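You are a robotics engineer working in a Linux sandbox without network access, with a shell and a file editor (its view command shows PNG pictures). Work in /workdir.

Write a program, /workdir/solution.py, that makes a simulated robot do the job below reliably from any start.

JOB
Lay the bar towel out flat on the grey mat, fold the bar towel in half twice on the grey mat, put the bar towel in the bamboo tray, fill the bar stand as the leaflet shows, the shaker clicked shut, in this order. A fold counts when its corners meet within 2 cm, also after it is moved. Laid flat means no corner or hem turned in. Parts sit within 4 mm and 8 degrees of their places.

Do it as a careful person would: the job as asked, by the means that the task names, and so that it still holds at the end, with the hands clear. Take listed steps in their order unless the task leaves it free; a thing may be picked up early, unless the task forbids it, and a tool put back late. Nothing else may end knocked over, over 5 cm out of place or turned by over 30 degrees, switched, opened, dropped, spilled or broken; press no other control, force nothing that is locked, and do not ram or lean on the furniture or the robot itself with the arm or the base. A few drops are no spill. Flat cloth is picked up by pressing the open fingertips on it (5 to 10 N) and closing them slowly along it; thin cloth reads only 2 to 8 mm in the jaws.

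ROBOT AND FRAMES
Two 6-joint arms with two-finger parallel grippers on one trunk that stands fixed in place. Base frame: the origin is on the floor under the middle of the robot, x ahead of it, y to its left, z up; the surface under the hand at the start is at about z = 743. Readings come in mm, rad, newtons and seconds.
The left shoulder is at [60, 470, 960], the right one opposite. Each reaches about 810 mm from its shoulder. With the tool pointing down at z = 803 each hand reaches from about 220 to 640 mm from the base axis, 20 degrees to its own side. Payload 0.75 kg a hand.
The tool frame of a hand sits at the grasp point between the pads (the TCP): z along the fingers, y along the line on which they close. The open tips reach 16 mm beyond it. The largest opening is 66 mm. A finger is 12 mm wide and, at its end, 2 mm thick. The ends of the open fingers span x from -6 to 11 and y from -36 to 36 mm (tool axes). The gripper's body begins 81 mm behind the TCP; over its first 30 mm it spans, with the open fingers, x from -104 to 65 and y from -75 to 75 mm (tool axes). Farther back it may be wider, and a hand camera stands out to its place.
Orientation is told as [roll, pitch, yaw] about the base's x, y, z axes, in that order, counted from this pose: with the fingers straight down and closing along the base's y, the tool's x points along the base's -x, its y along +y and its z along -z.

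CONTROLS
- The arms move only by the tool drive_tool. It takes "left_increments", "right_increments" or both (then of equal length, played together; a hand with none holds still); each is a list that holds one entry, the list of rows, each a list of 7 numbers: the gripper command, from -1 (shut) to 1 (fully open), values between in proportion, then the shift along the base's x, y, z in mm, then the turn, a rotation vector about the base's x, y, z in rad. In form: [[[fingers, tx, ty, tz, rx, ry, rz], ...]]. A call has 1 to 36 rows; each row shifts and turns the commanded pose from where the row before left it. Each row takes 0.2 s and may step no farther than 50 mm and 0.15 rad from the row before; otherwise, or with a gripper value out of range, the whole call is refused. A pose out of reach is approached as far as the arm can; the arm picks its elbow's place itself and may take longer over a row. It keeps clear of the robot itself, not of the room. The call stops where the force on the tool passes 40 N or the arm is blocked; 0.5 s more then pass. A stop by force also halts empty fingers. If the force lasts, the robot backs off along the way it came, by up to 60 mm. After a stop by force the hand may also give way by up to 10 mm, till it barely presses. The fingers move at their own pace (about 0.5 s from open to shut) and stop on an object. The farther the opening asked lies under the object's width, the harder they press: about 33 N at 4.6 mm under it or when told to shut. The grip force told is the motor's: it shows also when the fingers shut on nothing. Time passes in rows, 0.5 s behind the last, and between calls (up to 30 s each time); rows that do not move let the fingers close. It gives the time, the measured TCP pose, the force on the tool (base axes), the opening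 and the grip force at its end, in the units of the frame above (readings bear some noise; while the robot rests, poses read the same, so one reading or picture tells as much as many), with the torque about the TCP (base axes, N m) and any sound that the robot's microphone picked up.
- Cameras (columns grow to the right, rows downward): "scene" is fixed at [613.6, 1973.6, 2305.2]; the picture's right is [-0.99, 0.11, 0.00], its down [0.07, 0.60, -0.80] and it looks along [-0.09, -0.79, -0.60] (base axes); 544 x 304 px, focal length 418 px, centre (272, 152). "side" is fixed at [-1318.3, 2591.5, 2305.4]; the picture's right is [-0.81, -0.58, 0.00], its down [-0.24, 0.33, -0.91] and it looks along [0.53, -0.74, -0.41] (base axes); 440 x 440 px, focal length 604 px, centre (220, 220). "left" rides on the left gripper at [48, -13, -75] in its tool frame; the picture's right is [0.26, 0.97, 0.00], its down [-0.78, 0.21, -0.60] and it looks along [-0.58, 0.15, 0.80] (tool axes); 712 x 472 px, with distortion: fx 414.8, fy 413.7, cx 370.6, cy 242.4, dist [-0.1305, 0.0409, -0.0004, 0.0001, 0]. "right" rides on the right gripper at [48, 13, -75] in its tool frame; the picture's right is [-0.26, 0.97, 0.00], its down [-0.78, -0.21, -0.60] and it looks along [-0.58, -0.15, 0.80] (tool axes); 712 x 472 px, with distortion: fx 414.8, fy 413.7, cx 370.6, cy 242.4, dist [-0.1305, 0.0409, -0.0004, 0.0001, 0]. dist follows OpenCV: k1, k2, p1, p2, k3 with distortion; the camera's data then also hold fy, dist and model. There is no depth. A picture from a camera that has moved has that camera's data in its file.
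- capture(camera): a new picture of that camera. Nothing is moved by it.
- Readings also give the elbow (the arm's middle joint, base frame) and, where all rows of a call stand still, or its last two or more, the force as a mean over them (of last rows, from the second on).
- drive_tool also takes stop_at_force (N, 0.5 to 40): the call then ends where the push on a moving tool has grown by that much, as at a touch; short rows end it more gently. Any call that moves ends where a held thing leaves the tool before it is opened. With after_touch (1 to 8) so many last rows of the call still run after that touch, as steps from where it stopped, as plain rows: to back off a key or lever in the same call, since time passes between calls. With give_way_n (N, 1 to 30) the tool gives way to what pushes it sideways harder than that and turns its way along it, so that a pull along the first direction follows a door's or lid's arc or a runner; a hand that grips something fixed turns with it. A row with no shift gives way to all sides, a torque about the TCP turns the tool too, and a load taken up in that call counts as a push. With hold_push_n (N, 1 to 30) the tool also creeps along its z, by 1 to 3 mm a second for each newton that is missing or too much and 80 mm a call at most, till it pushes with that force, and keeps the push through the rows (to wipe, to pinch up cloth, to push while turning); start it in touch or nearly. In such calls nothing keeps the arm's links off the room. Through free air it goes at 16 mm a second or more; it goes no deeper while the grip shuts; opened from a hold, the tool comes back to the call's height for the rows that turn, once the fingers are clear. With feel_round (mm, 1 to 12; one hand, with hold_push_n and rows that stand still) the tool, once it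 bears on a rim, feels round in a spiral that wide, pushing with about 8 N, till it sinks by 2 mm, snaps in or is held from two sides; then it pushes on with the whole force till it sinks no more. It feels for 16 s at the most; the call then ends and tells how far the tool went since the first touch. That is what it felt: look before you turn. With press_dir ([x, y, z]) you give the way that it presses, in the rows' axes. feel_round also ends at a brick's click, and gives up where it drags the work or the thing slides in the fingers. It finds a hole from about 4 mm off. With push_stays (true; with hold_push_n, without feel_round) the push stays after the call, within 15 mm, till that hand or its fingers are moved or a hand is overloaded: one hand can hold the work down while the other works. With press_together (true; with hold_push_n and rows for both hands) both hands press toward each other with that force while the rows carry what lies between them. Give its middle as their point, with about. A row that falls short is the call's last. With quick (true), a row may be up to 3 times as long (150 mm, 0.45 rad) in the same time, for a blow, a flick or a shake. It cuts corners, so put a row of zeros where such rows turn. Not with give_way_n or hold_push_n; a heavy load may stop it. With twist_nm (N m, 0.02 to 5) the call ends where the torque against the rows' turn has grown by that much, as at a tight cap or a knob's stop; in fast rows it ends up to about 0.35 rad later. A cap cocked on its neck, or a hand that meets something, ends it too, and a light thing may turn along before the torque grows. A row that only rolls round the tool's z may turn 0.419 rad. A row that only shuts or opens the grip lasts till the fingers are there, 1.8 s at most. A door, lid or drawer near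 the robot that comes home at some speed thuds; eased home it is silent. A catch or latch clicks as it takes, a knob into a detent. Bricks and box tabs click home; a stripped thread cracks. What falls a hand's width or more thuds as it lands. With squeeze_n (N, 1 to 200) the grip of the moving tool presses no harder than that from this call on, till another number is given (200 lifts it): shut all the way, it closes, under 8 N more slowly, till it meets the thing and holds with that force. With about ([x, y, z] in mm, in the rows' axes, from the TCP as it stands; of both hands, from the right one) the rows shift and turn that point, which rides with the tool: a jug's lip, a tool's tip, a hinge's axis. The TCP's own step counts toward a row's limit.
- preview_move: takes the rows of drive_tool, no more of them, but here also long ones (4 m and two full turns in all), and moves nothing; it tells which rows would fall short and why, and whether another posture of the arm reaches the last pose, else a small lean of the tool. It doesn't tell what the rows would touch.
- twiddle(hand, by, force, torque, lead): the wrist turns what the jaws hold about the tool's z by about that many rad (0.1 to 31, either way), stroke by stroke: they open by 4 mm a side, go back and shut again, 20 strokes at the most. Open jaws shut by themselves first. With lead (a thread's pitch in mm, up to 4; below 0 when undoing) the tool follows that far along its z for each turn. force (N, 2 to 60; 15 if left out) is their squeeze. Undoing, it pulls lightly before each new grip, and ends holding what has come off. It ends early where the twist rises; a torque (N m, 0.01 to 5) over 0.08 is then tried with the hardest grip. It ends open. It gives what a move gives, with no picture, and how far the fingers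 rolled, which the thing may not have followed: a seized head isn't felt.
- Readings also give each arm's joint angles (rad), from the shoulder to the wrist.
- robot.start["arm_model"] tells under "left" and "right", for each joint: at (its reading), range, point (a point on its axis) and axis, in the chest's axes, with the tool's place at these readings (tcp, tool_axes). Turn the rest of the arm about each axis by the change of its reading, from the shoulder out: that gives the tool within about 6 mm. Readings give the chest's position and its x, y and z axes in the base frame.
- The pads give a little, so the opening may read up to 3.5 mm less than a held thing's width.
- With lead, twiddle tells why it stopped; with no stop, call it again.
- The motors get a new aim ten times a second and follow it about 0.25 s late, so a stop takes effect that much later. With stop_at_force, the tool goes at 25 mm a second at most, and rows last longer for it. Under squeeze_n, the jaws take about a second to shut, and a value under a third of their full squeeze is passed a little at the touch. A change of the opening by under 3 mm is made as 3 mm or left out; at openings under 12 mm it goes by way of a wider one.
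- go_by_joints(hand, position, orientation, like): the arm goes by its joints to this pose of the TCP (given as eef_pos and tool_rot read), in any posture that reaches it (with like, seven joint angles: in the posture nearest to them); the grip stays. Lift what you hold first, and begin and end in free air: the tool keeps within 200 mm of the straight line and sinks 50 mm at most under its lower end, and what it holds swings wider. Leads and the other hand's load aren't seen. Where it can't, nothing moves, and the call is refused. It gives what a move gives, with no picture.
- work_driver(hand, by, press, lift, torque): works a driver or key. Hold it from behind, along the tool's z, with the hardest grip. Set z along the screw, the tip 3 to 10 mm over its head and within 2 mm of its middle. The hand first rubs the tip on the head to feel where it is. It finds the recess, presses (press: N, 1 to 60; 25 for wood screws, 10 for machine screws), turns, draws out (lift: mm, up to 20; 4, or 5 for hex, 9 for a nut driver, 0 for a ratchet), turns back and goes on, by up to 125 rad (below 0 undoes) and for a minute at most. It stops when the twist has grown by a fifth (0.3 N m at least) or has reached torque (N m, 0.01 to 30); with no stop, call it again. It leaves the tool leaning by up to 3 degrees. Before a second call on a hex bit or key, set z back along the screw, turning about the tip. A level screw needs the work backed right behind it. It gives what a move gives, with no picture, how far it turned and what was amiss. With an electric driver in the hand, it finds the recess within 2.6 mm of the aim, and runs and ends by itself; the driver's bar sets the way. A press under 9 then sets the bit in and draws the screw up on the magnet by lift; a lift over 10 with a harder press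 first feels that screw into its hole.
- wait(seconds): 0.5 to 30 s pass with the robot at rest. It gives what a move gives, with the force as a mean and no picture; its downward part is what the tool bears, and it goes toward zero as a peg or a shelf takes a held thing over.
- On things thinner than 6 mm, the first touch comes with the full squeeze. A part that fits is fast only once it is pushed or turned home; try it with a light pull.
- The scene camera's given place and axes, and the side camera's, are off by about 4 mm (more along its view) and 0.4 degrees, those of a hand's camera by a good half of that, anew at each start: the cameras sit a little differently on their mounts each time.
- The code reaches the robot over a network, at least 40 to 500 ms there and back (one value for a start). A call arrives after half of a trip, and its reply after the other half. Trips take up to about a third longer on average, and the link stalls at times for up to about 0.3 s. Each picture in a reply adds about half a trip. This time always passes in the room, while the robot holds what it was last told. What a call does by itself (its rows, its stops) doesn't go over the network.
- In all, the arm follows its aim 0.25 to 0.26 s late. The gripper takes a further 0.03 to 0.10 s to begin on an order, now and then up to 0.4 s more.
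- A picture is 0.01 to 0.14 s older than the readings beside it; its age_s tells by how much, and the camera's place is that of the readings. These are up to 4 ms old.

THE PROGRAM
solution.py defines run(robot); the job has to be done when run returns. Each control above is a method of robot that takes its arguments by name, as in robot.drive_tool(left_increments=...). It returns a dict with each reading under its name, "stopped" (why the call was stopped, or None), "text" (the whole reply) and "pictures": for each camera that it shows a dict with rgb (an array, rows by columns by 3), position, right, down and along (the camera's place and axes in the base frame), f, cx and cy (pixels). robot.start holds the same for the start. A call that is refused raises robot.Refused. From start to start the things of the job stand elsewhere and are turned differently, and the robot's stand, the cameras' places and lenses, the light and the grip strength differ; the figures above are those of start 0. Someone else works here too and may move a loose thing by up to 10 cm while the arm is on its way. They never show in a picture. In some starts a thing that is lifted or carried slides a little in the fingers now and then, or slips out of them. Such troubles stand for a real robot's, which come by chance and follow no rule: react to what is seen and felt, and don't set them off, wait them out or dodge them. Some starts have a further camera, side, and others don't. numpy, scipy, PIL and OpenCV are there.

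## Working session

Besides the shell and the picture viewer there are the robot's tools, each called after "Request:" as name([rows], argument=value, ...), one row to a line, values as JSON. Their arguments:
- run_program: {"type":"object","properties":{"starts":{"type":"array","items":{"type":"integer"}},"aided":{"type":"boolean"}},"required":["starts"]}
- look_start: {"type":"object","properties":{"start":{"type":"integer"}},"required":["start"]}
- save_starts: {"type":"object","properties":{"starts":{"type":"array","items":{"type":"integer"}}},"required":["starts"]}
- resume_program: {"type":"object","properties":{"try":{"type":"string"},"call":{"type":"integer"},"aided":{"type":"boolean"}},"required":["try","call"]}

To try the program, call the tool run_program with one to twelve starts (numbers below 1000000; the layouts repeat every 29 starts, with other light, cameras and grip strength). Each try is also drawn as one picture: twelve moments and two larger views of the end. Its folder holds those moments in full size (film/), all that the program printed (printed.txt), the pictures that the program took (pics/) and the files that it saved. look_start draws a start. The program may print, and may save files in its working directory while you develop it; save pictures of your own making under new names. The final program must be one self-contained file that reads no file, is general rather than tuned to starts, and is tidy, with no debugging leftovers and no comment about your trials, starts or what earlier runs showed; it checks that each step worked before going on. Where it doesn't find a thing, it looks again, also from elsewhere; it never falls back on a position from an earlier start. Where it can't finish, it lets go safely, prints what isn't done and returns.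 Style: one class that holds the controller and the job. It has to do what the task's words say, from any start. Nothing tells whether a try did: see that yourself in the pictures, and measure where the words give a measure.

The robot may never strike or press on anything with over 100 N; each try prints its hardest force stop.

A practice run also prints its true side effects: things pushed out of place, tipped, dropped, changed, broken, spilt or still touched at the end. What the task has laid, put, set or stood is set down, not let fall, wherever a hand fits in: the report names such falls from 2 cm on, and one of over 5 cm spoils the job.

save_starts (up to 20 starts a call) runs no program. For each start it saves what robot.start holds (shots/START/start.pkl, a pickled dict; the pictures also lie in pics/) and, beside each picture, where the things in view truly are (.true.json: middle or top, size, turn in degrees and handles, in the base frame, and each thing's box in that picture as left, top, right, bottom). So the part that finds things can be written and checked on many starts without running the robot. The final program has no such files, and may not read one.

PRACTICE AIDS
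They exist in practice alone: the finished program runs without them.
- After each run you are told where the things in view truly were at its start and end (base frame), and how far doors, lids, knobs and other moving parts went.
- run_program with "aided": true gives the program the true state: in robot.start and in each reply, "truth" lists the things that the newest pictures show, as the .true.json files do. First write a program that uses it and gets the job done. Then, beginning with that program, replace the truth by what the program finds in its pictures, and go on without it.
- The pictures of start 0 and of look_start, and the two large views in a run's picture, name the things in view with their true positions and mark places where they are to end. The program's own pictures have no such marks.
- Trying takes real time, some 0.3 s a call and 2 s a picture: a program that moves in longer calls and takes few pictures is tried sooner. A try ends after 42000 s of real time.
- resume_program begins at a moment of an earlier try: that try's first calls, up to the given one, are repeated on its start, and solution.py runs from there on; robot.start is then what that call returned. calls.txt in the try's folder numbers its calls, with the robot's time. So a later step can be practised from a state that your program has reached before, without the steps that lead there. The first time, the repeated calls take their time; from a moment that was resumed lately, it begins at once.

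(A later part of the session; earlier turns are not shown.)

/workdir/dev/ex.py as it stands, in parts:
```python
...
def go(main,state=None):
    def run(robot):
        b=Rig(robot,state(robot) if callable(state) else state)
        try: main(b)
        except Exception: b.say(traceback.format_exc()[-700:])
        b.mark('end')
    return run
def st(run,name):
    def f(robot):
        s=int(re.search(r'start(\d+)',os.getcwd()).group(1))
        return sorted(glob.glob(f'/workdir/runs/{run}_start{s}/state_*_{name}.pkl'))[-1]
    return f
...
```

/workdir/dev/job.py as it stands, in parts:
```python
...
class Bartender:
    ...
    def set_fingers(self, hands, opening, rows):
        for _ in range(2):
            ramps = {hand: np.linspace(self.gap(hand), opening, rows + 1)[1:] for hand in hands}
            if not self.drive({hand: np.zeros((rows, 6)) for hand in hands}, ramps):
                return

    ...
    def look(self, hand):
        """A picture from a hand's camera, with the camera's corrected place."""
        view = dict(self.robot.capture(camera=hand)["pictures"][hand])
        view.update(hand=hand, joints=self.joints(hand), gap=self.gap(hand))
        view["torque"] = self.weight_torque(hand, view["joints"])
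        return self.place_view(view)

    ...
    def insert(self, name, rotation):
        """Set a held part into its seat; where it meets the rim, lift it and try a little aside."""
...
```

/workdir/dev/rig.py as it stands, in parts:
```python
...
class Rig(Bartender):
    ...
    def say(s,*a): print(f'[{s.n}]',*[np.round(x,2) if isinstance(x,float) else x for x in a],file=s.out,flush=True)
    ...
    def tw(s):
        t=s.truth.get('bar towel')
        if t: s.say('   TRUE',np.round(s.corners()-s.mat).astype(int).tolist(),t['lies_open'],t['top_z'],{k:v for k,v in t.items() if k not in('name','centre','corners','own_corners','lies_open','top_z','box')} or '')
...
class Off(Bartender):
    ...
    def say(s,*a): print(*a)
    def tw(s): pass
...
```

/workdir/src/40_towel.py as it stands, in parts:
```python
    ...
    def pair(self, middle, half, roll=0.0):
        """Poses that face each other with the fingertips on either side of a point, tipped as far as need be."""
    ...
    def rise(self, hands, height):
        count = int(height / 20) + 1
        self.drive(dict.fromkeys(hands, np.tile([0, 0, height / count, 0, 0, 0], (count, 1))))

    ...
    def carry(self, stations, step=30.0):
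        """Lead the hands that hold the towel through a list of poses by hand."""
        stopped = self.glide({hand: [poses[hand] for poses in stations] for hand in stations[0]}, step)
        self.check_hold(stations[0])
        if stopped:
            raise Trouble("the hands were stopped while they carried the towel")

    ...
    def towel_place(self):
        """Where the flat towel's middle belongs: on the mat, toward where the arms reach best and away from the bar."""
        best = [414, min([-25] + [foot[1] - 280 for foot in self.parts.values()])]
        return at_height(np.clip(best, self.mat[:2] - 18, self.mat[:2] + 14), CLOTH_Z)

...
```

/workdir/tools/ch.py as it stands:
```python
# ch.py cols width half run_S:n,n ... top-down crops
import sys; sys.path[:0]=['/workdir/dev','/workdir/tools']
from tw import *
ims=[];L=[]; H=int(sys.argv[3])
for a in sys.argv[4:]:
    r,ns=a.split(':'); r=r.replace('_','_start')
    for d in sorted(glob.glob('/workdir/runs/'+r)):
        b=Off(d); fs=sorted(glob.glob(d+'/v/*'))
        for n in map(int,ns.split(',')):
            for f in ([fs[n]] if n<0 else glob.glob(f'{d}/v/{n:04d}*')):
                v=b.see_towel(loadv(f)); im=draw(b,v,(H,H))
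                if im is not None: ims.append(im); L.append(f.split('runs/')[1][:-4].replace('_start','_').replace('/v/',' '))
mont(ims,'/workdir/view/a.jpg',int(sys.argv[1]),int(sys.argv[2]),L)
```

Request:
run_program(starts=[0,1,4,5,7,8,15,17], aided=true)

```text
start 0: the program ran to its end; ended at 564 s after 237 calls; force stops 0; side effects: none; picture: runs/047_start0/film.png
truly, at the start (base frame, mm): bar towel middle [674.0, -397.0, 763.0], its own corners [[721.0, -451.0, 752.0], [776.0, -385.0, 743.0], [745.0, -347.0, 758.0], [612.0, -490.0, 741.0]], 19% lying open; grey mat top [456.0, -30.0, 743.0], turned -90.0 degrees; towel tray top [392.0, -413.0, 746.0], turned -86.0 degrees; bamboo bar stand middle [597.0, 416.0, 755.0], turned 65.0 degrees; gold shaker tin middle [389.0, 514.0, 790.0], turned -4.0 degrees; gold jigger middle [357.0, 265.0, 777.0], turned -46.0 degrees; small bitters bottle middle [382.0, 429.0, 785.0], turned 95.0 degrees; wooden muddler middle [327.0, 443.0, 802.0], turned -121.0 degrees; gold strainer dome middle [447.0, 260.0, 764.0], turned -162.0 degrees; gold shaker cap middle [418.0, 361.0, 751.0], turned 12.0 degrees
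truly, at the end (base frame, mm): bar towel middle [435.0, -27.0, 745.0], its own corners [[302.0, 83.0, 755.0], [561.0, 75.0, 746.0], [576.0, -207.0, 745.0], [309.0, -198.0, 744.0]], 88% lying open; grey mat top [456.0, -30.0, 743.0], turned -90.0 degrees; towel tray top [392.0, -413.0, 746.0], turned -86.0 degrees; bamboo bar stand middle [597.0, 416.0, 755.0], turned 65.0 degrees; gold shaker tin middle [389.0, 514.0, 790.0], turned -4.0 degrees; gold jigger middle [357.0, 265.0, 777.0], turned -46.0 degrees; small bitters bottle middle [382.0, 429.0, 785.0], turned 95.0 degrees; wooden muddler middle [327.0, 443.0, 802.0], turned -121.0 degrees; gold strainer dome middle [447.0, 260.0, 764.0], turned -162.0 degrees; gold shaker cap middle [418.0, 361.0, 751.0], turned 12.0 degrees; bamboo tray middle [392.0, -413.0, 751.0], turned -86.0 degrees

start 1: the program ran to its end; ended at 424 s after 234 calls; force stops 0; side effects: none; picture: runs/047_start1/film.png
truly, at the start (base frame, mm): bar towel middle [650.0, -393.0, 761.0], its own corners [[687.0, -448.0, 741.0], [747.0, -376.0, 745.0], [728.0, -349.0, 749.0], [567.0, -476.0, 741.0]], 19% lying open; grey mat top [456.0, -30.0, 743.0], turned -90.0 degrees; towel tray top [389.0, -443.0, 746.0], turned -94.0 degrees; bamboo bar stand middle [540.0, 317.0, 755.0], turned -4.0 degrees; gold shaker tin middle [551.0, 453.0, 790.0], turned -63.0 degrees; gold jigger middle [271.0, 284.0, 777.0], turned -27.0 degrees; small bitters bottle middle [371.0, 284.0, 785.0], turned 106.0 degrees; wooden muddler middle [351.0, 413.0, 802.0], turned -104.0 degrees; gold strainer dome middle [380.0, 490.0, 764.0], turned -163.0 degrees; gold shaker cap middle [298.0, 353.0, 751.0], turned 153.0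 degrees; bamboo tray middle [389.0, -443.0, 751.0], turned -94.0 degrees
truly, at the end (base frame, mm): bar towel middle [430.0, -32.0, 745.0], its own corners [[554.0, -223.0, 744.0], [321.0, -210.0, 756.0], [296.0, 157.0, 744.0], [558.0, 136.0, 744.0]], 96% lying open; grey mat top [456.0, -30.0, 743.0], turned -90.0 degrees; towel tray top [389.0, -443.0, 746.0], turned -94.0 degrees; bamboo bar stand middle [540.0, 317.0, 755.0], turned -4.0 degrees; gold shaker tin middle [551.0, 453.0, 790.0], turned -63.0 degrees; gold jigger middle [271.0, 284.0, 777.0], turned -27.0 degrees; small bitters bottle middle [371.0, 284.0, 785.0], turned 106.0 degrees; wooden muddler middle [351.0, 413.0, 802.0], turned -104.0 degrees; gold strainer dome middle [380.0, 490.0, 764.0], turned -163.0 degrees; gold shaker cap middle [298.0, 353.0, 751.0], turned 153.0 degrees; bamboo tray middle [389.0, -443.0, 751.0], turned -94.0 degrees

start 4: the program ran to its end; ended at 397 s after 222 calls; force stops 0; side effects: none; picture: runs/047_start4/film.png
truly, at the start (base frame, mm): bar towel middle [574.0, -377.0, 762.0], its own corners [[602.0, -438.0, 741.0], [679.0, -386.0, 752.0], [619.0, -339.0, 783.0], [503.0, -465.0, 741.0]], 20% lying open; grey mat top [406.0, 20.0, 743.0], turned -90.0 degrees; towel tray top [351.0, -410.0, 746.0], turned -87.0 degrees; bamboo bar stand middle [532.0, 439.0, 755.0], turned -79.0 degrees; gold shaker tin middle [321.0, 516.0, 790.0], turned 97.0 degrees; gold jigger middle [304.0, 293.0, 777.0], turned -1.0 degrees; small bitters bottle middle [261.0, 349.0, 785.0], turned -117.0 degrees; wooden muddler middle [323.0, 364.0, 802.0], turned -93.0 degrees; gold strainer dome middle [423.0, 384.0, 764.0], turned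 87.0 degrees; gold shaker cap middle [534.0, 273.0, 751.0], turned 31.0 degrees; bamboo tray middle [351.0, -410.0, 751.0], turned -87.0 degrees
truly, at the end (base frame, mm): bar towel middle [354.0, -203.0, 754.0], its own corners [[380.0, -165.0, 770.0], [392.0, -355.0, 764.0], [359.0, -74.0, 749.0], [350.0, -18.0, 755.0]], 45% lying open; grey mat top [406.0, 20.0, 743.0], turned -90.0 degrees; towel tray top [351.0, -410.0, 746.0], turned -87.0 degrees; bamboo bar stand middle [532.0, 439.0, 755.0], turned -79.0 degrees; gold shaker tin middle [321.0, 516.0, 790.0], turned 97.0 degrees; gold jigger middle [304.0, 293.0, 777.0], turned -1.0 degrees; small bitters bottle middle [261.0, 349.0, 785.0], turned -117.0 degrees; wooden muddler middle [323.0, 364.0, 802.0], turned -93.0 degrees; gold strainer dome middle [423.0, 384.0, 764.0], turned 87.0 degrees; gold shaker cap middle [534.0, 273.0, 751.0], turned 31.0 degrees; bamboo tray middle [351.0, -410.0, 751.0], turned -87.0 degrees

start 5: the program ran to its end; ended at 256 s after 134 calls; force stops 0; side effects: none; picture: runs/047_start5/film.png
truly, at the start (base frame, mm): bar towel middle [648.0, -414.0, 763.0], its own corners [[668.0, -487.0, 741.0], [753.0, -436.0, 752.0], [682.0, -336.0, 747.0], [584.0, -461.0, 741.0]], 17% lying open; grey mat top [456.0, -30.0, 743.0], turned -90.0 degrees; towel tray top [393.0, -449.0, 746.0], turned -91.0 degrees; bamboo bar stand middle [605.0, 335.0, 755.0], turned 99.0 degrees; gold shaker tin middle [467.0, 451.0, 790.0], turned -12.0 degrees; gold jigger middle [337.0, 256.0, 777.0], turned -60.0 degrees; small bitters bottle middle [395.0, 447.0, 785.0], turned 121.0 degrees; wooden muddler middle [410.0, 381.0, 802.0], turned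 -84.0 degrees; gold strainer dome middle [499.0, 337.0, 764.0], turned -81.0 degrees; gold shaker cap middle [308.0, 390.0, 751.0], turned 180.0 degrees; bamboo tray middle [393.0, -449.0, 751.0], turned -91.0 degrees
truly, at the end (base frame, mm): bar towel middle [431.0, -18.0, 744.0], its own corners [[565.0, 169.0, 744.0], [296.0, 155.0, 744.0], [296.0, -202.0, 753.0], [570.0, -206.0, 744.0]], 98% lying open; grey mat top [456.0, -30.0, 743.0], turned -90.0 degrees; towel tray top [393.0, -449.0, 746.0], turned -91.0 degrees; bamboo bar stand middle [605.0, 335.0, 755.0], turned 99.0 degrees; gold shaker tin middle [467.0, 451.0, 790.0], turned -12.0 degrees; gold jigger middle [337.0, 256.0, 777.0], turned -60.0 degrees; small bitters bottle middle [395.0, 447.0, 785.0], turned 121.0 degrees; wooden muddler middle [410.0, 381.0, 802.0], turned -84.0 degrees; gold strainer dome middle [499.0, 337.0, 764.0], turned -81.0 degrees; gold shaker cap middle [308.0, 390.0, 751.0], turned 180.0 degrees; bamboo tray middle [393.0, -449.0, 751.0], turned -91.0 degrees

start 7: the program ran to its end; ended at 190 s after 107 calls; force stops 0; side effects: none; picture: runs/047_start7/film.png
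truly, at the start (base frame, mm): bar towel middle [628.0, -363.0, 759.0], its own corners [[649.0, -423.0, 741.0], [735.0, -376.0, 762.0], [731.0, -336.0, 753.0], [536.0, -448.0, 741.0]], 22% lying open; grey mat top [406.0, -30.0, 743.0], turned -90.0 degrees; towel tray top [331.0, -431.0, 746.0], turned -87.0 degrees; bamboo bar stand middle [560.0, 375.0, 755.0], turned -62.0 degrees; gold shaker tin middle [309.0, 459.0, 790.0], turned 8.0 degrees; gold jigger middle [305.0, 235.0, 777.0], turned 109.0 degrees; small bitters bottle middle [520.0, 221.0, 785.0], turned 57.0 degrees; wooden muddler middle [285.0, 357.0, 802.0], turned -82.0 degrees; gold strainer dome middle [362.0, 344.0, 764.0], turned -34.0 degrees; gold shaker cap middle [275.0, 307.0, 751.0], turned -90.0 degrees; bamboo tray middle [331.0, -431.0, 751.0], turned -87.0 degrees
truly, at the end (base frame, mm): bar towel middle [406.0, -47.0, 744.0], its own corners [[544.0, 139.0, 744.0], [269.0, 141.0, 748.0], [264.0, -230.0, 744.0], [540.0, -236.0, 747.0]], 100% lying open; grey mat top [406.0, -30.0, 743.0], turned -90.0 degrees; towel tray top [331.0, -431.0, 746.0], turned -87.0 degrees; bamboo bar stand middle [560.0, 375.0, 755.0], turned -62.0 degrees; gold shaker tin middle [309.0, 459.0, 790.0], turned 8.0 degrees; gold jigger middle [305.0, 235.0, 777.0], turned 109.0 degrees; small bitters bottle middle [520.0, 221.0, 785.0], turned 57.0 degrees; wooden muddler middle [285.0, 357.0, 802.0], turned -82.0 degrees; gold strainer dome middle [362.0, 344.0, 764.0], turned -34.0 degrees; gold shaker cap middle [275.0, 307.0, 751.0], turned -90.0 degrees; bamboo tray middle [331.0, -431.0, 751.0], turned -87.0 degrees

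start 8: the program ran to its end; ended at 412 s after 221 calls; force stops 0; side effects: none; picture: runs/047_start8/film.png
truly, at the start (base frame, mm): bar towel middle [627.0, -422.0, 761.0], its own corners [[629.0, -484.0, 741.0], [732.0, -465.0, 750.0], [615.0, -340.0, 744.0], [592.0, -467.0, 741.0]], 18% lying open; grey mat top [456.0, -30.0, 743.0], turned -90.0 degrees; towel tray top [404.0, -452.0, 746.0], turned -91.0 degrees; bamboo bar stand middle [592.0, 238.0, 755.0], turned -8.0 degrees; gold shaker tin middle [385.0, 305.0, 790.0], turned -3.0 degrees; gold jigger middle [288.0, 280.0, 777.0], turned 5.0 degrees; small bitters bottle middle [445.0, 404.0, 785.0], turned -172.0 degrees; wooden muddler middle [355.0, 376.0, 802.0], turned -86.0 degrees; gold strainer dome middle [325.0, 478.0, 764.0], turned 13.0 degrees; gold shaker cap middle [478.0, 338.0, 751.0], turned 125.0 degrees; bamboo tray middle [404.0, -452.0, 751.0], turned -91.0 degrees
truly, at the end (base frame, mm): bar towel middle [435.0, -26.0, 745.0], its own corners [[568.0, -216.0, 744.0], [316.0, -213.0, 748.0], [292.0, 156.0, 747.0], [567.0, 162.0, 744.0]], 96% lying open; grey mat top [456.0, -30.0, 743.0], turned -90.0 degrees; towel tray top [404.0, -452.0, 746.0], turned -91.0 degrees; bamboo bar stand middle [592.0, 238.0, 755.0], turned -8.0 degrees; gold shaker tin middle [385.0, 305.0, 790.0], turned -3.0 degrees; gold jigger middle [288.0, 280.0, 777.0], turned 5.0 degrees; small bitters bottle middle [445.0, 404.0, 785.0], turned -172.0 degrees; wooden muddler middle [355.0, 376.0, 802.0], turned -86.0 degrees; gold strainer dome middle [325.0, 478.0, 764.0], turned 13.0 degrees; gold shaker cap middle [478.0, 338.0, 751.0], turned 125.0 degrees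; bamboo tray middle [404.0, -452.0, 751.0], turned -91.0 degrees

start 15: the program ran to its end; ended at 290 s after 170 calls; force stops 0; side effects: none; picture: runs/047_start15/film.png
truly, at the start (base frame, mm): bar towel middle [577.0, -488.0, 761.0], its own corners [[611.0, -560.0, 741.0], [681.0, -503.0, 741.0], [658.0, -450.0, 742.0], [511.0, -578.0, 741.0]], 20% lying open; grey mat top [406.0, -80.0, 743.0], turned -90.0 degrees; towel tray top [356.0, -472.0, 746.0], turned -91.0 degrees; bamboo bar stand middle [551.0, 321.0, 755.0], turned -87.0 degrees; gold shaker tin middle [409.0, 382.0, 790.0], turned -158.0 degrees; gold jigger middle [336.0, 318.0, 777.0], turned 172.0 degrees; small bitters bottle middle [276.0, 428.0, 785.0], turned -103.0 degrees; wooden muddler middle [407.0, 236.0, 802.0], turned -87.0 degrees; gold strainer dome middle [340.0, 218.0, 764.0], turned 91.0 degrees; bamboo tray middle [356.0, -472.0, 751.0], turned -91.0 degrees
truly, at the end (base frame, mm): bar towel middle [406.0, -82.0, 744.0], its own corners [[546.0, 105.0, 744.0], [273.0, 108.0, 747.0], [265.0, -266.0, 745.0], [540.0, -271.0, 744.0]], 100% lying open; grey mat top [406.0, -80.0, 743.0], turned -90.0 degrees; towel tray top [356.0, -472.0, 746.0], turned -91.0 degrees; bamboo bar stand middle [551.0, 321.0, 755.0], turned -87.0 degrees; gold shaker tin middle [409.0, 382.0, 790.0], turned -158.0 degrees; gold jigger middle [336.0, 318.0, 777.0], turned 172.0 degrees; small bitters bottle middle [276.0, 428.0, 785.0], turned -103.0 degrees; wooden muddler middle [407.0, 236.0, 802.0], turned -87.0 degrees; gold strainer dome middle [340.0, 218.0, 764.0], turned 91.0 degrees; gold shaker cap middle [236.0, 205.0, 751.0], turned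 -177.0 degrees; bamboo tray middle [356.0, -472.0, 751.0], turned -91.0 degrees

start 17: the program ran to its end; ended at 296 s after 159 calls; force stops 0; side effects: none; picture: runs/047_start17/film.png
truly, at the start (base frame, mm): bar towel middle [609.0, -342.0, 760.0], its own corners [[611.0, -411.0, 742.0], [710.0, -365.0, 766.0], [672.0, -256.0, 741.0], [541.0, -413.0, 741.0]], 20% lying open; grey mat top [406.0, -30.0, 743.0], turned -90.0 degrees; towel tray top [338.0, -458.0, 746.0], turned -87.0 degrees; bamboo bar stand middle [532.0, 350.0, 755.0], turned -72.0 degrees; gold shaker tin middle [287.0, 490.0, 790.0], turned 93.0 degrees; gold jigger middle [262.0, 321.0, 777.0], turned -91.0 degrees; small bitters bottle middle [359.0, 367.0, 785.0], turned -136.0 degrees; wooden muddler middle [225.0, 385.0, 802.0], turned -88.0 degrees; gold strainer dome middle [379.0, 497.0, 764.0], turned -46.0 degrees; gold shaker cap middle [394.0, 255.0, 751.0], turned 43.0 degrees; bamboo tray middle [338.0, -458.0, 751.0], turned -87.0 degrees
truly, at the end (base frame, mm): bar towel middle [401.0, -29.0, 744.0], its own corners [[264.0, 158.0, 744.0], [538.0, 154.0, 744.0], [538.0, -218.0, 746.0], [262.0, -217.0, 744.0]], 100% lying open; grey mat top [406.0, -30.0, 743.0], turned -90.0 degrees; towel tray top [338.0, -458.0, 746.0], turned -87.0 degrees; bamboo bar stand middle [532.0, 350.0, 755.0], turned -72.0 degrees; gold shaker tin middle [287.0, 490.0, 790.0], turned 93.0 degrees; gold jigger middle [262.0, 321.0, 777.0], turned -91.0 degrees; small bitters bottle middle [359.0, 367.0, 785.0], turned -136.0 degrees; wooden muddler middle [225.0, 385.0, 802.0], turned -88.0 degrees; gold strainer dome middle [379.0, 497.0, 764.0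], turned -46.0 degrees; gold shaker cap middle [394.0, 255.0, 751.0], turned 43.0 degrees; bamboo tray middle [338.0, -458.0, 751.0], turned -87.0 degrees
```

```bash
cd /workdir; cat > tools/sl.sh <<'E'
# short log: sl.sh RUN [starts]
r=$1; shift
for d in $( [ $# -gt 0 ] && for s in "$@"; do echo runs/${r}_start$s; done || ls -d runs/${r}_start* ); do echo "== ${d#runs/}"
grep -v "TRUE\|MARK\|bar \|^\[[0-9]*\] \[\]\|taut.*False\|\] down\|^ \|^$\|Traceback\| corners " $d/out.txt | sed -E "s/np.float(64|32)//g; s/array//g; s/'left'/L/g; s/'right'/R/g; s/\(\[[^]]*\]\), //g; s/([0-9]{2})\.[0-9]*/\1/g; s/(\.[0-9]{2})[0-9]+/\1/g; s/[(){}:,]//g; s/ +/ /g; s/ 1\. ?\]/]/g; s/Trouble the towel/!/" | tr '\n' ' ' ; echo; done
E
bash tools/sl.sh 047
```

```text
== 047_start0
[65] RECT [ 232 -424] -0.06 [210 186] 27756 [ 44 -10 14 91] [70] any corner [ 152 -461] 0.86 [75] pinch R 2.8 [82] end len 387 score 0.82 [-3.4 68] [87] pinch L 2.0 [94] flap 1 [ 0.9 -1.4] [99] pinch R 1.6 [107] RECT [-27 -1.8] -0.04 [275 340 ] 93745 [ 9. 6.8 -0.1 -2.4] [111] hem -1 L 0.85 15 R 0.82 15 [115] hem 1 L 0.82 23 R 0.79 23 [120] pinch L 1.2 R 3.2 [129] RECT [-19 -0.2] -0.01 [271 343] 93357 [ 9.6 6.5 -3.5 8.1] [133] hem -1 L 0.84 15 R 0.74 15 [137] hem 1 L 0.8 23 R 0.7 23 [142] pinch L 2.0 R 1.6 [150] RECT [-16 -4.3] -0.02 [270 359 ] 96611 [ 5. 26 3.7 8.5] [154] hem -1 L 0.82 15 R 0.46 15 [158] hem 1 L 0.84 23 R 0.62 23 [163] pinch R 11 [168] pinch L 2.8 [176] RECT [-29 -28] -0.04 [256 304] 75377 [ 39 7.5 -19 -2.7] [180] hem -1 L 0.03 23 R 0.52 15 [184] hem 1 L 0.23 15 R 0.79 15 [189] pinch R 0.0 [189] ! is not in the right hand [198] RECT [-30 -27] -0.02 [255 302] 74986 [ 36 6.6 -18 -12] [203] any corner [ 104 -171] 0.74 [208] pinch R 2.4 [215] end len 419 score 0.78 [-23 99] [220] pinch L 2.0 [227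] flap -1 [-1.3 0.5 -1. -5.3] [232] pinch R 2.0 job.! does not lie flat 
== 047_start1
[65] RECT [ 200 -406] 0.0 [196 169] 26484 [26 4.3 34 63] [70] any corner [ 112 -444] 0.82 [75] pinch R 2.6 [82] end len 356 score 0.8 [-32 36] [82] ! was not taken by a corner [92] RECT [ -25 -178] 0.02 [108 390] 31396 [38 49 32 12] [97] any corner [ 52 -121] 0.77 [102] pinch R 3.3 [109] end len 283 score -0.18 [-43 105] [109] ! was not taken by a corner [123] RECT [-24 -7.9] -0.43 [178 141] 20303 [47 55 -9.8 1.5] [128] any corner [ 77 -45] 0.62 [133] pinch R 10 [138] ! is not in the right hand [147] RECT [-18 -4.8] -0.37 [188 140 ] 19915 [35 64 -5.3 -3.4] [152] any corner [-136 -39] -0.01 [157] pinch R 7.6 [164] end len 248 score -0.12 [ 2.3 -80] [164] ! was not taken by a corner [174] RECT [ -59 -231] -0.29 [148 292] 32639 [ 17 -6.4 35 101 ] [179] any corner [-52 -65] 0.77 [184] pinch R 2.3 [191] end len 399 score 0.83 [-94 77] [196] pinch L 2.0 [203] flap 1 [ 1.1 -1.2] [208] pinch R 1.7 [216] RECT [-25 3.8] 0.0 [276 367] 101947 [ 7.9 2.9 11 0.9] [220] hem -1 L -0.23 15 R 0.83 23 [224] hem 1 L 0.81 15 R 0.84 15 [229] pinch L 1.7 R 1.7 job.! does not lie flat 
== 047_start15
[65] RECT [ 188 -447] -0.01 [202 164 ] 28243 [ 39 1.4 -13 64] [70] any corner [ 110 -496] 0.83 [75] pinch R 12 [82] end len 428 score 0.85 [-10 155] [87] pinch L 1.2 [94] flap 1 [ 1.3 -3. ] [99] pinch R 1.8 [107] RECT [9.7 8.3] 0.01 [266 369] 97796 [10 -2.1 15 -1.9] [111] hem -1 L 0.69 15 R 0.83 15 [115] hem 1 L 0.82 23 R 0.87 23 [120] pinch L 1.8 R 1.2 [128] RECT [2.2 3.4] 0.0 [268 370] 98756 [ 5.8 3.7 -4.2 29] [132] hem -1 L 0.8 23 R 0.52 23 [136] hem 1 L 0.81 15 R 0.77 15 [141] pinch L 2.4 R 1.6 [149] RECT [ 7.8 11] 0.02 [267 368] 98514 [ 3.1 3.8 -4. 17] [153] hem -1 L 0.85 15 R 0.79 15 [157] hem 1 L 0.82 23 R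 0.81 23 [162] pinch L 1.8 R 1.6 [170] RECT [ 0.7 -1.2] -0.01 [272 372] 101568 [4.1 5. 2.9 0.2] 
== 047_start17
[65] RECT [ 208 -309] 0.33 [175 132] 19063 [12 4.5 10 31] [70] any corner [ 135 -380] 0.8 [75] pinch R 2.7 [82] end len 374 score 0.47 [11 52] [89] end len 377 score 0.64 [-8.5 60] [94] pinch L 2.1 [101] flap 1 [ 1.2 -2.5] [106] pinch R 1.7 [114] RECT [-28 26] 0.16 [267 367] 98348 [ 7.2 -0.1 1.5 1.5] [118] hem -1 L -0.26 15 R 0.82 15 [122] hem 1 L 0.83 23 R 0.83 23 [127] pinch L 1.7 R 0.0 [128] ! is not in the right hand [138] RECT [-29 28] 0.17 [266 366] 97218 [11 -2.4 2.2 1.7] [142] hem -1 L -0.17 15 R 0.81 15 [146] hem 1 L 0.87 23 R 0.85 23 [151] pinch L 1.5 R 1.5 [159] RECT [-4.7 1.2] 0.0 [278 374] 104113 [8.9 4.1 4.5 2. ] 
== 047_start4
[65] RECT [ 169 -440] -0.69 [230 145] 29397 [43 15 38 39] [70] any corner [ 88 -485] 0.85 [75] pinch R 2.5 [82] end len 395 score 0.84 [36 30] [87] pinch L 1.6 [94] flap 1 [ 1.2 -1.2] [99] pinch R 2.5 [107] RECT [ 0.5 -25] -0.04 [269 358] 95662 [ 4.3 4. 2.4 23] [111] hem -1 L 0.82 15 R -0.21 15 [115] hem 1 L 0.8 23 R 0.86 23 [120] pinch L 1.9 R 0.6 [128] RECT [ 11 -22] 0.01 [268 370] 97571 [ 3.5 4.1 -1.9 31] [132] hem -1 L 0.85 23 R 0.51 23 [136] hem 1 L 0.8 15 R 0.81 15 [141] pinch L 1.9 R 1.6 [149] RECT [ 5.1 -22] -0.06 [266 365] 95547 [ 0.1 10 -2.4 39] [153] hem -1 L 0.86 15 R -0.14 15 [157] hem 1 L 0.87 23 R 0.85 23 [162] pinch L 0.0 R 1.9 [162] ! is not in the left hand [172] RECT [ -3.5 -26] -0.05 [248 369] 90835 [ 5. 16 -1.5 32] [176] hem -1 L 0.86 15 R 0.17 15 [180] hem 1 L 0.85 23 R 0.13 23 [185] pinch L 1.6 [190] pinch R 2.5 [198] RECT [ 4.1 -4.2] -0.08 [260 332] 82124 [ -1.5 72 -0.8 -28] [203] any corner [-125 162] 0.84 [208] pinch R 2.5 [215] end len 327 score 0.64 [-51 -36] [215] ! was not taken by a corner job.!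 does not lie flat 
== 047_start5
[65] RECT [ 202 -433] 0.42 [145 239] 26295 [21 30 10 72] [70] any corner [ 275 -430] 0.33 [75] pinch R 10 [82] end len 215 score 0.45 [ 22 -121] [82] ! was not taken by a corner [92] RECT [ -39 -294] -0.12 [100 323] 28397 [ 6.8 23 36 29] [97] any corner [ 24 -101] 0.72 [102] pinch R 1.5 [109] end len 406 score 0.8 [-43 91] [114] pinch L 2.1 [121] flap -1 [ 0.4 -5.4 -1.9 1.1] [126] pinch R 2.7 [134] RECT [-22 12] 0.0 [272 369] 101119 [ 5.9 0.9 10 5.9] 
== 047_start7
[65] RECT [ 230 -362] -0.26 [224 137] 22485 [19 2. 33 29] [70] any corner [ 132 -416] 0.8 [75] pinch R 2.2 [82] end len 413 score 0.88 [ 1.7 95] [87] pinch L 0.6 [94] flap 1 [ 1.3 -1.3] [99] pinch R 1.9 [107] RECT [ 1.8 -16] -0.01 [276 372] 103146 [5.4 4.9 1.8 1.5] 
== 047_start8
[65] RECT [ 169 -424] 0.57 [138 205] 24087 [23 13 32 45] [70] any corner [ 233 -373] 0.23 [75] pinch R 7.0 [82] end len 340 score 0.68 [-82 24] [82] ! was not taken by a corner [92] RECT [ -49 -182] 0.32 [132 370] 35566 [15 97 52 -9. ] [97] any corner [-82 23] 0.51 [102] pinch R 2.9 [109] end len 421 score 0.87 [ 14 104] [114] pinch L 1.9 [121] flap 1 [ 1. -1.1] [126] pinch R 1.9 [134] RECT [-27 10] 0.0 [276 368] 101745 [10 -1.1 -0.1 1.9] [138] hem -1 L 0.86 15 R 0.82 15 [142] hem 1 L 0.84 23 R 0.78 23 [147] pinch L 1.6 R 0.0 [148] ! is not in the right hand [158] RECT [-31 13] -0.04 [271 365] 99452 [ 8.5 -1.1 3.8 2.7] [162] hem -1 L 0.67 15 R 0.86 15 [166] hem 1 L 0.79 23 R 0.82 23 [171] pinch L 0.0 R 4.2 [171] ! is not in the left hand [181] RECT [-33 15] -0.05 [268 363] 96347 [ 3.1 33 2.1 -0.2] [185] hem -1 L 0.63 15 R 0.83 15 [189] hem 1 L 0.85 23 R -0.12 23 [194] pinch L 1.9 R 1.9 [202] RECT [-16 7.3] 0.03 [270 366] 98940 [ 5.6 0.8 -1.7 -0.6] [206] hem -1 L 0.83 15 R 0.83 15 [210] hem 1 L 0.85 23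 R 0.82 23 [215] pinch L 1.9 R 1.6 job.! does not lie flat 
```

```bash
cd /workdir; python3 tools/ch.py 5 390 210 047_0:106,128,149 047_1:216 047_15:107,128,149 047_4:107,128,149 047_17:113 047_8:134,202 047_5:133,134; python3 tools/pin.py '047*' | sed 's/047_start//; s/before//; s/after//; s/w 37//' | awk '{$1=$1};1'
```

```text
0 86 l lean 0.16 roll -0.13 [16.9 18.1 -2. ] [21.3 5.4 5.1] [2.8, 2.0, 2.0, 2.0, 2.0]
0 98 r lean 0.00 roll -0.13 [17.1 24.6 2.6] [16.8 16.7 -1.5] [1.6, 1.6, 1.6, 1.6, 1.6]
0 119 l lean -0.02 roll 0.11 [18.1 29. 4.5] [20.1 2.8 -0.6] [16.4, 1.2, 1.2, 1.2, 1.2]
0 119 r lean -0.01 roll -0.14 [-8.5 29.5 -2.6] [-8.2 20.8 -5.6] [7.6, 3.2, 3.2, 2.8, 2.8]
0 141 l lean 0.01 roll 0.15 [18.6 28.7 3.6] [23. 21. 0.5] [2.0, 2.0, 2.0, 2.0, 2.8]
0 141 r lean -0.01 roll -0.13 [-6.8 26.7 -2.9] [-7.8 17.1 -6.1] [6.4, 1.6, 1.6, 1.6, 1.6]
0 162 r lean 0.01 roll 0.12 [18.5 20.1 3. ] [20.2 8.2 -0. ] [11.6, 11.2, 11.2, 11.2, 11.2]
0 188 r lean 0.07 roll 0.10 [21.1 16.5 7.8] [24.1 6. 10.2] [0.0, 0.0, 0.0, 0.0, 0.0]
0 219 l lean -0.01 roll -0.15 [ 18.5 17.2 -13.2] [ 28.5 -11.9 -15.4] [2.0, 2.0, 2.0, 2.0, 2.0]
0 231 r lean 0.02 roll -0.15 [20.2 26.1 3.6] [26.9 20.8 0.7] [2.0, 2.0, 2.0, 2.0, 2.0]
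1 195 l lean 0.02 roll -0.14 [18. 19.5 4.1] [26.9 -4.9 2.5] [2.0, 2.0, 1.7, 1.7, 1.7]
1 207 r lean -0.00 roll 0.13 [17.3 17.3 -6. ] [18.3 9.8 -9.8] [1.7, 1.7, 1.7, 1.7, 1.7]
1 228 l lean 0.53 roll -0.12 [17.9 25.4 -0.7] [16.4 12.8 -0.2] [2.6, 1.7, 1.7, 1.7, 1.7]
1 228 r lean 0.05 roll 0.14 [18.8 25.6 3.3] [19.1 18. 5.8] [1.7, 1.7, 1.7, 2.0, 2.0]
15 86 l lean 0.02 roll -0.12 [15.9 24.4 -0.6] [22.1 4.3 -3.2] [1.2, 1.2, 1.0, 1.0, 1.0]
15 98 r lean 0.02 roll 0.13 [19.5 24.3 2.2] [22.1 14.4 1.5] [4.8, 1.8, 1.8, 1.8, 2.4]
15 119 l lean 0.36 roll -0.11 [17.8 22.3 6.4] [18.4 13. -0.4] [1.8, 1.8, 1.8, 1.8, 1.8]
15 119 r lean 0.01 roll 0.12 [18.4 25.6 3.1] [18.9 18.2 -0.7] [4.4, 1.2, 1.0, 1.2, 1.0]
15 140 l lean 0.53 roll -0.11 [17.5 25. 3.7] [16.6 12.9 1.2] [6.2, 2.4, 1.8, 1.8, 1.8]
15 140 r lean 0.01 roll 0.13 [17.7 26.9 2.1] [16.4 17.3 0.6] [3.6, 1.6, 1.4, 1.6, 1.6]
15 161 l lean 0.03 roll 0.15 [16.1 28.7 -0. ] [24.1 24.4 1.1] [3.6, 1.8, 1.8, 1.8, 2.2]
15 161 r lean -0.02 roll -0.13 [21.1 24.8 -0. ] [20.2 14.9 -2.9] [1.6, 1.6, 1.6, 1.6, 1.6]
17 93 l lean 0.02 roll -0.12 [16.1 26.5 3.5] [18.9 14.5 1.9] [2.1, 2.1, 2.1, 2.1, 2.1]
17 105 r lean 0.00 roll 0.11 [19.3 25. -2.5] [19. 12. 0.] [4.9, 1.7, 1.7, 1.7, 1.7]
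17 126 l lean 0.00 roll -0.13 [17.4 24.6 5.1] [18.2 18.1 8.7] [1.7, 1.7, 1.7, 1.7, 1.7]
17 126 r lean 0.14 roll 0.13 [18.3 26. 3.6] [15.1 19. 1. ] [1.7, 0.0, 0.0, 63.8, 65.5]
17 150 l lean 0.00 roll -0.13 [16.1 24.9 4. ] [17.1 18.9 1.6] [1.7, 1.5, 1.5, 1.5, 1.5]
17 150 r lean 0.25 roll 0.11 [18.9 22.8 2.5] [20.7 13.6 -1.9] [1.7, 1.5, 1.5, 1.5, 1.7]
4 86 l lean 0.11 roll -0.13 [14.5 12.2 -8.7] [16.6 -0.7 -3.4] [1.6, 1.6, 1.6, 1.6, 1.6]
4 98 r lean -0.00 roll 0.12 [17. 23.4 3.5] [16.3 14.9 3.2] [2.5, 2.5, 2.5, 2.5, 2.5]
4 119 l lean 0.20 roll -0.12 [17.2 22.9 4.2] [16.8 11.6 1.7] [8.1, 1.9, 1.9, 1.9, 1.9]
4 119 r lean 0.00 roll 0.13 [16.8 26.8 1. ] [15.5 17.7 -1.2] [1.6, 0.6, 0.3, 0.3, 0.3]
4 140 l lean 0.11 roll -0.12 [19.4 26.3 3.9] [17. 15.5 2.7] [3.7, 1.9, 1.9, 1.9, 3.1]
4 140 r lean 0.01 roll 0.13 [16.8 24.7 4. ] [15.8 17.3 -0.7] [1.9, 1.6, 1.6, 1.6, 1.6]
4 161 l lean 0.25 roll -0.13 [15.8 26.9 1.7] [15.5 13.9 1.4] [8.7, 0.0, 65.4, 65.7, 65.7]
4 161 r lean -0.00 roll 0.13 [17. 27.7 3.1] [17.2 19.4 -0.2] [1.9, 1.9, 1.9, 1.9, 1.9]
4 184 l lean -0.01 roll 0.13 [18.1 26.7 3.6] [17.1 15. 0.5] [8.4, 1.6, 1.6, 1.6, 1.6]
5 113 l lean 0.01 roll 0.13 [18.3 19.1 0.9] [27. 9.1 -3.5] [1.8, 2.1, 2.1, 2.1, 2.1]
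5 125 r lean 0.01 roll -0.15 [17.3 20.2 -4.6] [22.7 15.9 -7.6] [2.7, 2.7, 2.7, 2.7, 3.0]
7 86 l lean 0.02 roll -0.13 [15.5 11.9 2.1] [22.6 -2. -1.4] [2.9, 0.6, 0.6, 0.6, 0.6]
7 98 r lean -0.00 roll 0.13 [16.8 21.4 3.5] [17.4 14.7 0.7] [1.9, 1.9, 1.9, 1.9, 1.9]
8 113 l lean 0.17 roll -0.13 [17.8 7.7 5.2] [23.5 -9.7 1. ] [1.9, 1.9, 1.9, 1.9, 1.9]
8 125 r lean 0.01 roll 0.12 [15.9 21.1 1.7] [16.4 13.8 -1.4] [1.9, 1.9, 1.9, 1.9, 1.9]
8 146 l lean 0.01 roll 0.14 [15.8 25.7 2.2] [17.1 16.7 0.4] [3.2, 1.6, 1.6, 1.6, 1.6]
8 146 r lean -0.02 roll -0.11 [15.2 27.5 0.5] [16.1 3.8 -4. ] [18.9, 0.0, 0.0, 65.9, 65.9]
8 170 l lean 0.49 roll -0.11 [18.7 24.8 3.5] [21.1 11.5 2.9] [0.0, 0.0, 63.7, 65.6, 65.6]
8 170 r lean 0.01 roll 0.12 [20.3 25.3 3.5] [18.9 14.5 1. ] [7.0, 4.2, 3.8, 3.8, 3.8]
8 193 l lean -0.02 roll 0.11 [18.9 28.1 -8. ] [ 22.5 2.4 -14. ] [17.0, 1.9, 1.9, 1.9, 2.2]
8 193 r lean -0.00 roll -0.13 [18. 27.5 -1.2] [17.2 18.3 -4.1] [7.4, 1.9, 1.9, 1.9, 2.6]
8 214 l lean -0.02 roll 0.11 [16.2 26.1 3.6] [19.5 2.2 -2. ] [15.0, 1.9, 1.9, 1.9, 1.9]
8 214 r lean 0.00 roll -0.15 [17.2 28.8 -1.6] [20.4 28.2 -4.6] [1.9, 1.6, 1.6, 1.6, 1.6]
```

View /workdir/view/a.jpg

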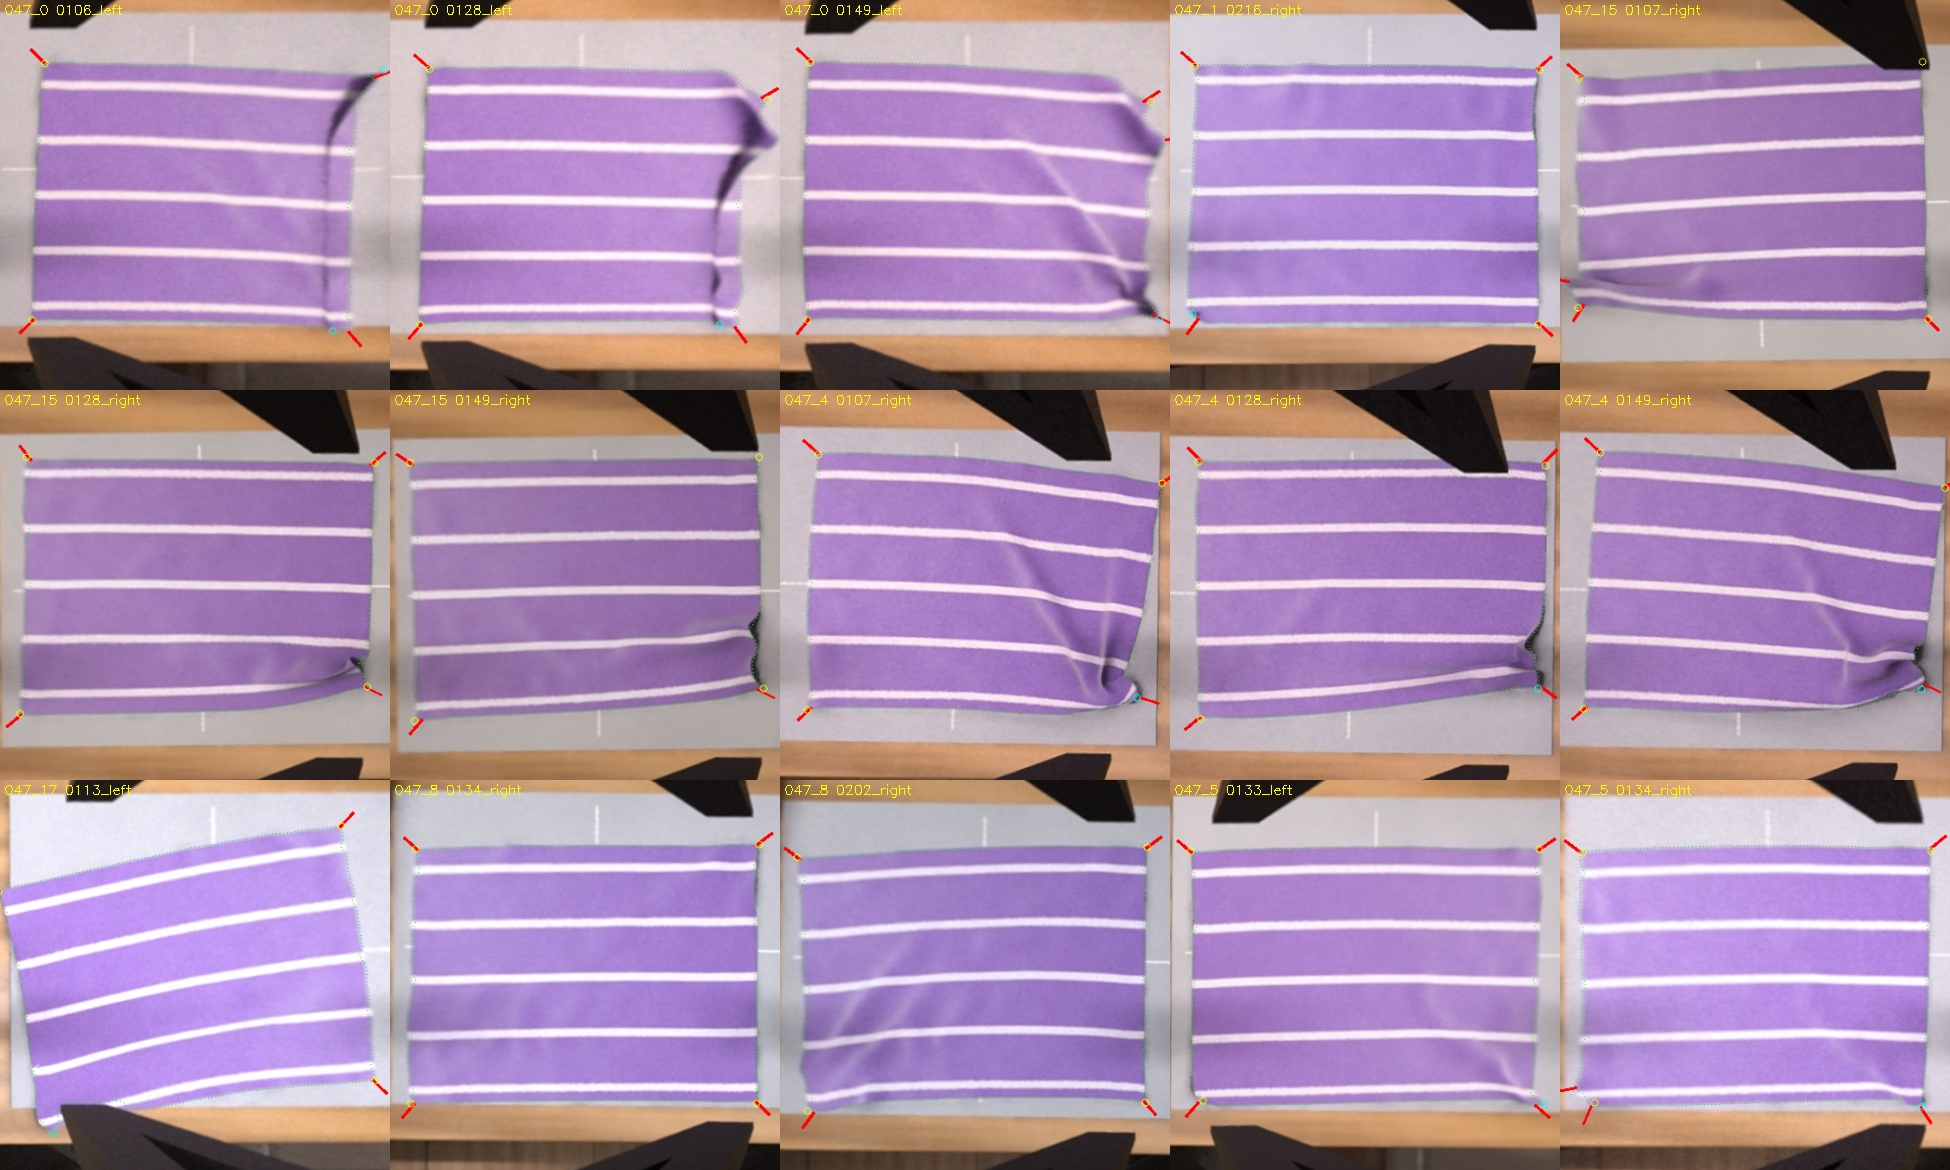

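```bash
cd /workdir && for s in 15 4 17 8 1 7 5; do grep -A3 "\] down" runs/047_start$s/out.txt | grep "down\|TRUE" | tr '\n' ' ' | sed -E 's/\[[0-9]+\] +TRUE//g; s/\[[0-9]+\] down/\n'$s'/g; s/ +/ /g'; done; sed -n '/^10[89] \|^11[01] /p' runs/047_start17/moves.txt | cut -c1-230
```

```text
15 339.72 [-133. 170.6 3.5] [-129.9 -169.1 3.6] [ 0.6 -2.1 3.4] [3.6 0.8 5.3] [[134, 196, 1], [-112, 192, 5], [-125, -181, 2], [152, -175, 2]] 0.98 761.0 
15 338.8 [-131. 169.3 7.2] [-131. -169.5 4.6] [ 0.9 -3.8 2.3] [1.7 4.9 1.2] [[-136, 194, 1], [140, 188, 1], [134, -187, 1], [-107, -180, 2]] 0.97 763.0 
15 338.27 [-132.4 170.3 14.3] [-131.8 -167.8 4.3] [ 2.4 -2.8 5. ] [1.2 0.6 3.7] [[140, 202, 1], [-138, 193, 3], [-104, -181, 4], [145, -174, 1]] 0.99 766.0 
15 340.29 [-131.5 168.9 9.6] [-135. -171.3 3.4] [ 1.8 -0.5 5.1] [0.9 2.2 1.9] [[138, 187, 1], [-135, 186, 4], [-139, -188, 2], [136, -189, 1]] 1.0 752.0 
4 338.44 [-124.9 168. 9.3] [-132. -170.3 5.6] [ 5.1 0.6 17.3] [1.9 4.3 2.1] [[142, 146, 1], [-133, 155, 4], [-119, -203, 17], [111, -225, 2]] 0.93 760.0 
4 337.93 [-129. 167.9 6.7] [-131.7 -170. 5. ] [ 3.8 -0.6 7. ] [2.1 1. 3.9] [[-132, 160, 1], [145, 163, 1], [141, -211, 1], [-99, -209, 17]] 0.95 764.0 
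4 338.96 [-130.8 168.5 6. ] [-132.1 -170.4 3.6] [ 0.8 -0.8 6.3] [0.9 2.6 1.8] [[151, 150, 1], [-125, 168, 1], [-103, -203, 17], [113, -222, 1]] 0.95 769.0 
4 310.55 [-128.7 156.2 7.5] [-131.4 -154.3 4.5] [ 2.9 2.8 10.9] [2.4 2.3 3.3] [[148, 155, 1], [-127, 166, 1], [-152, -177, 6], [62, -162, 1]] 0.81 779.0 
17 339.17 [-130.7 167.8 5.3] [-129.8 -171.4 8.2] [ 4.5 -2.5 9.4] [ 3.7 0.3 11. ] [[63, 232, 1], [-194, 179, 14], [-140, -173, 1], [134, -136, 1]] 0.97 757.0 
17 339.91 [-132.2 170. 4.1] [-132.2 -169.9 4.7] [ 1.2 -1. 1.5] [2.9 1.3 5. ] [[-143, 187, 1], [131, 185, 1], [133, -187, 3], [-143, -188, 1]] 1.0 755.0 
8 339.41 [-134.1 168.5 4.1] [-130.4 -170.8 5.7] [ 0.6 -1.7 1. ] [1.1 1.7 2.1] [[111, -179, 3], [-166, -176, 4], [-166, 197, 1], [108, 192, 1]] 1.0 749.0 
8 342.14 [-127.7 169.4 7. ] [-129.9 -172.7 2.3] [ 2.3 -0.7 3.5] [1.6 0.1 2.3] [[120, -179, 1], [-154, -178, 5], [-163, 187, 1], [110, 198, 1]] 0.99 753.0 
8 338.08 [-130.7 169.6 6.9] [-130.9 -168.5 1. ] [ 3.1 -0.5 3.8] [1.9 1.3 3.4] 
1 340.38 [-130.7 169.6 3.7] [-131.7 -170.7 2.7] [ 1.8 -1.9 6.8] [1. 2.2 1.4] [[-165, -181, 1], [109, -184, 1], [112, 183, 5], [-151, 180, 9]] 1.0 752.0 
1 339.15 [-125.8 170.2 9.5] [-128.6 -168.9 8.2] [ 3.1 -2.5 9.5] [ 3.2 0.7 11.9] 
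7 340.06 [-131.9 168.8 6.9] [-132.7 -171.3 2.3] [ 0.6 -1.7 2.5] [1.8 1. 1.9] [[136, 170, 1], [-139, 170, 5], [-140, -201, 1], [136, -205, 4]] 1.0 753.0 
5 338.95 [-131.8 169.7 2.2] [-130.2 -169.2 4.6] [ 1.2 -2.7 2.5] [1.6 3.2 2.2] [[110, 198, 1], [-159, 186, 1], [-161, -171, 10], [113, -177, 1]] 0.98 756.0 108 drive_tool {'stop_at_force': 18} t 203.7 real 6 ('l', 1, [450.3, 140.0, 1080.3], [-2.4, 1.4, -0.7], 2.1) ('r', 1, [450.3, -197.9, 1083.7], [6.8, 5.4, 3.3], 1.7)  
109 drive_tool {} t 210.0 real 24 ('l', 27, [278.1, 140.3, 763.8], [4.5, -2.5, 9.4], 2.1) ('r', 27, [281.6, -206.3, 767.9], [3.7, 0.3, 11.0], 1.7)  
110 drive_tool {} t 212.7 real 11 ('l', 3, [282.4, 140.8, 765.8], [3.9, 1.3, 9.4], 65.0) ('r', 3, [275.4, -209.1, 762.9], [1.5, 0.5, 1.7], 65.9)  
111 drive_tool {} t 214.2 real 6 ('l', 4, [269.6, 153.6, 802.7], [1.3, 0.6, -3.2], 65.7) ('r', 4, [269.3, -215.3, 808.7], [-1.0, -0.7, -2.9], 65.9)  
```

```bash
cd /workdir && cat > solution.py <<'E'
import sys; sys.path.insert(0,'/workdir/dev')
from ex import *
def main(b):
    b.opening=dict.fromkeys(HANDS,0); place=b.towel_place(); half=170
    def L(): b.look('left'); b.look('right'); b.tw(); b.say(b.tip('left')-place,b.tip('right')-place)
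    stations = ((170, 305, 0, 0), (160, 268, 0, 0), (50, 165, 1, 0.1), (-45, 80, 3, 0.2), (-108, 30, 4, 0.15))
    b.carry([b.pair(place + [x, 0, z], half + stretch, roll) for x, z, stretch, roll in stations], 22); L()
    b.carry([b.pair(place + [-136, 0, 6], half + 4, 0.1)], 22); L()
    b.set_fingers(HANDS,16,1); L()
    b.set_fingers(HANDS,66,3); L()
    b.rise(HANDS,60); L()
run=go(main,st('047','end'))
E
sed -n '/^12[1-4] /p' runs/047_start4/moves.txt | cut -c1-150
```

```text
121 drive_tool {} t 216.6 real 12 ('l', 11, [447.2, 164.4, 1047.8], [-2.4, 1.9, -3.8], 1.9) ('r', 11, [456.2, -150.4, 1102.0], [-6.4, -6.1, -5.3], 0.3
122 drive_tool {'stop_at_force': 18} t 219.3 real 8 ('l', 2, [455.4, 175.2, 1089.8], [0.2, -1.5, -2.5], 1.9) ('r', 2, [455.1, -159.8, 1083.0], [7.7, 5
123 drive_tool {} t 225.5 real 22 ('l', 27, [285.3, 167.0, 764.8], [3.8, -0.6, 7.0], 1.9) ('r', 27, [282.6, -163.7, 766.6], [2.1, 1.0, 3.9], 0.3)  
124 drive_tool {} t 227.3 real 7 ('l', 3, [283.5, 168.2, 761.9], [4.1, 1.4, 4.4], 65.4) ('r', 3, [285.7, -164.2, 765.9], [4.9, 0.0, 7.0], 65.1)  
```

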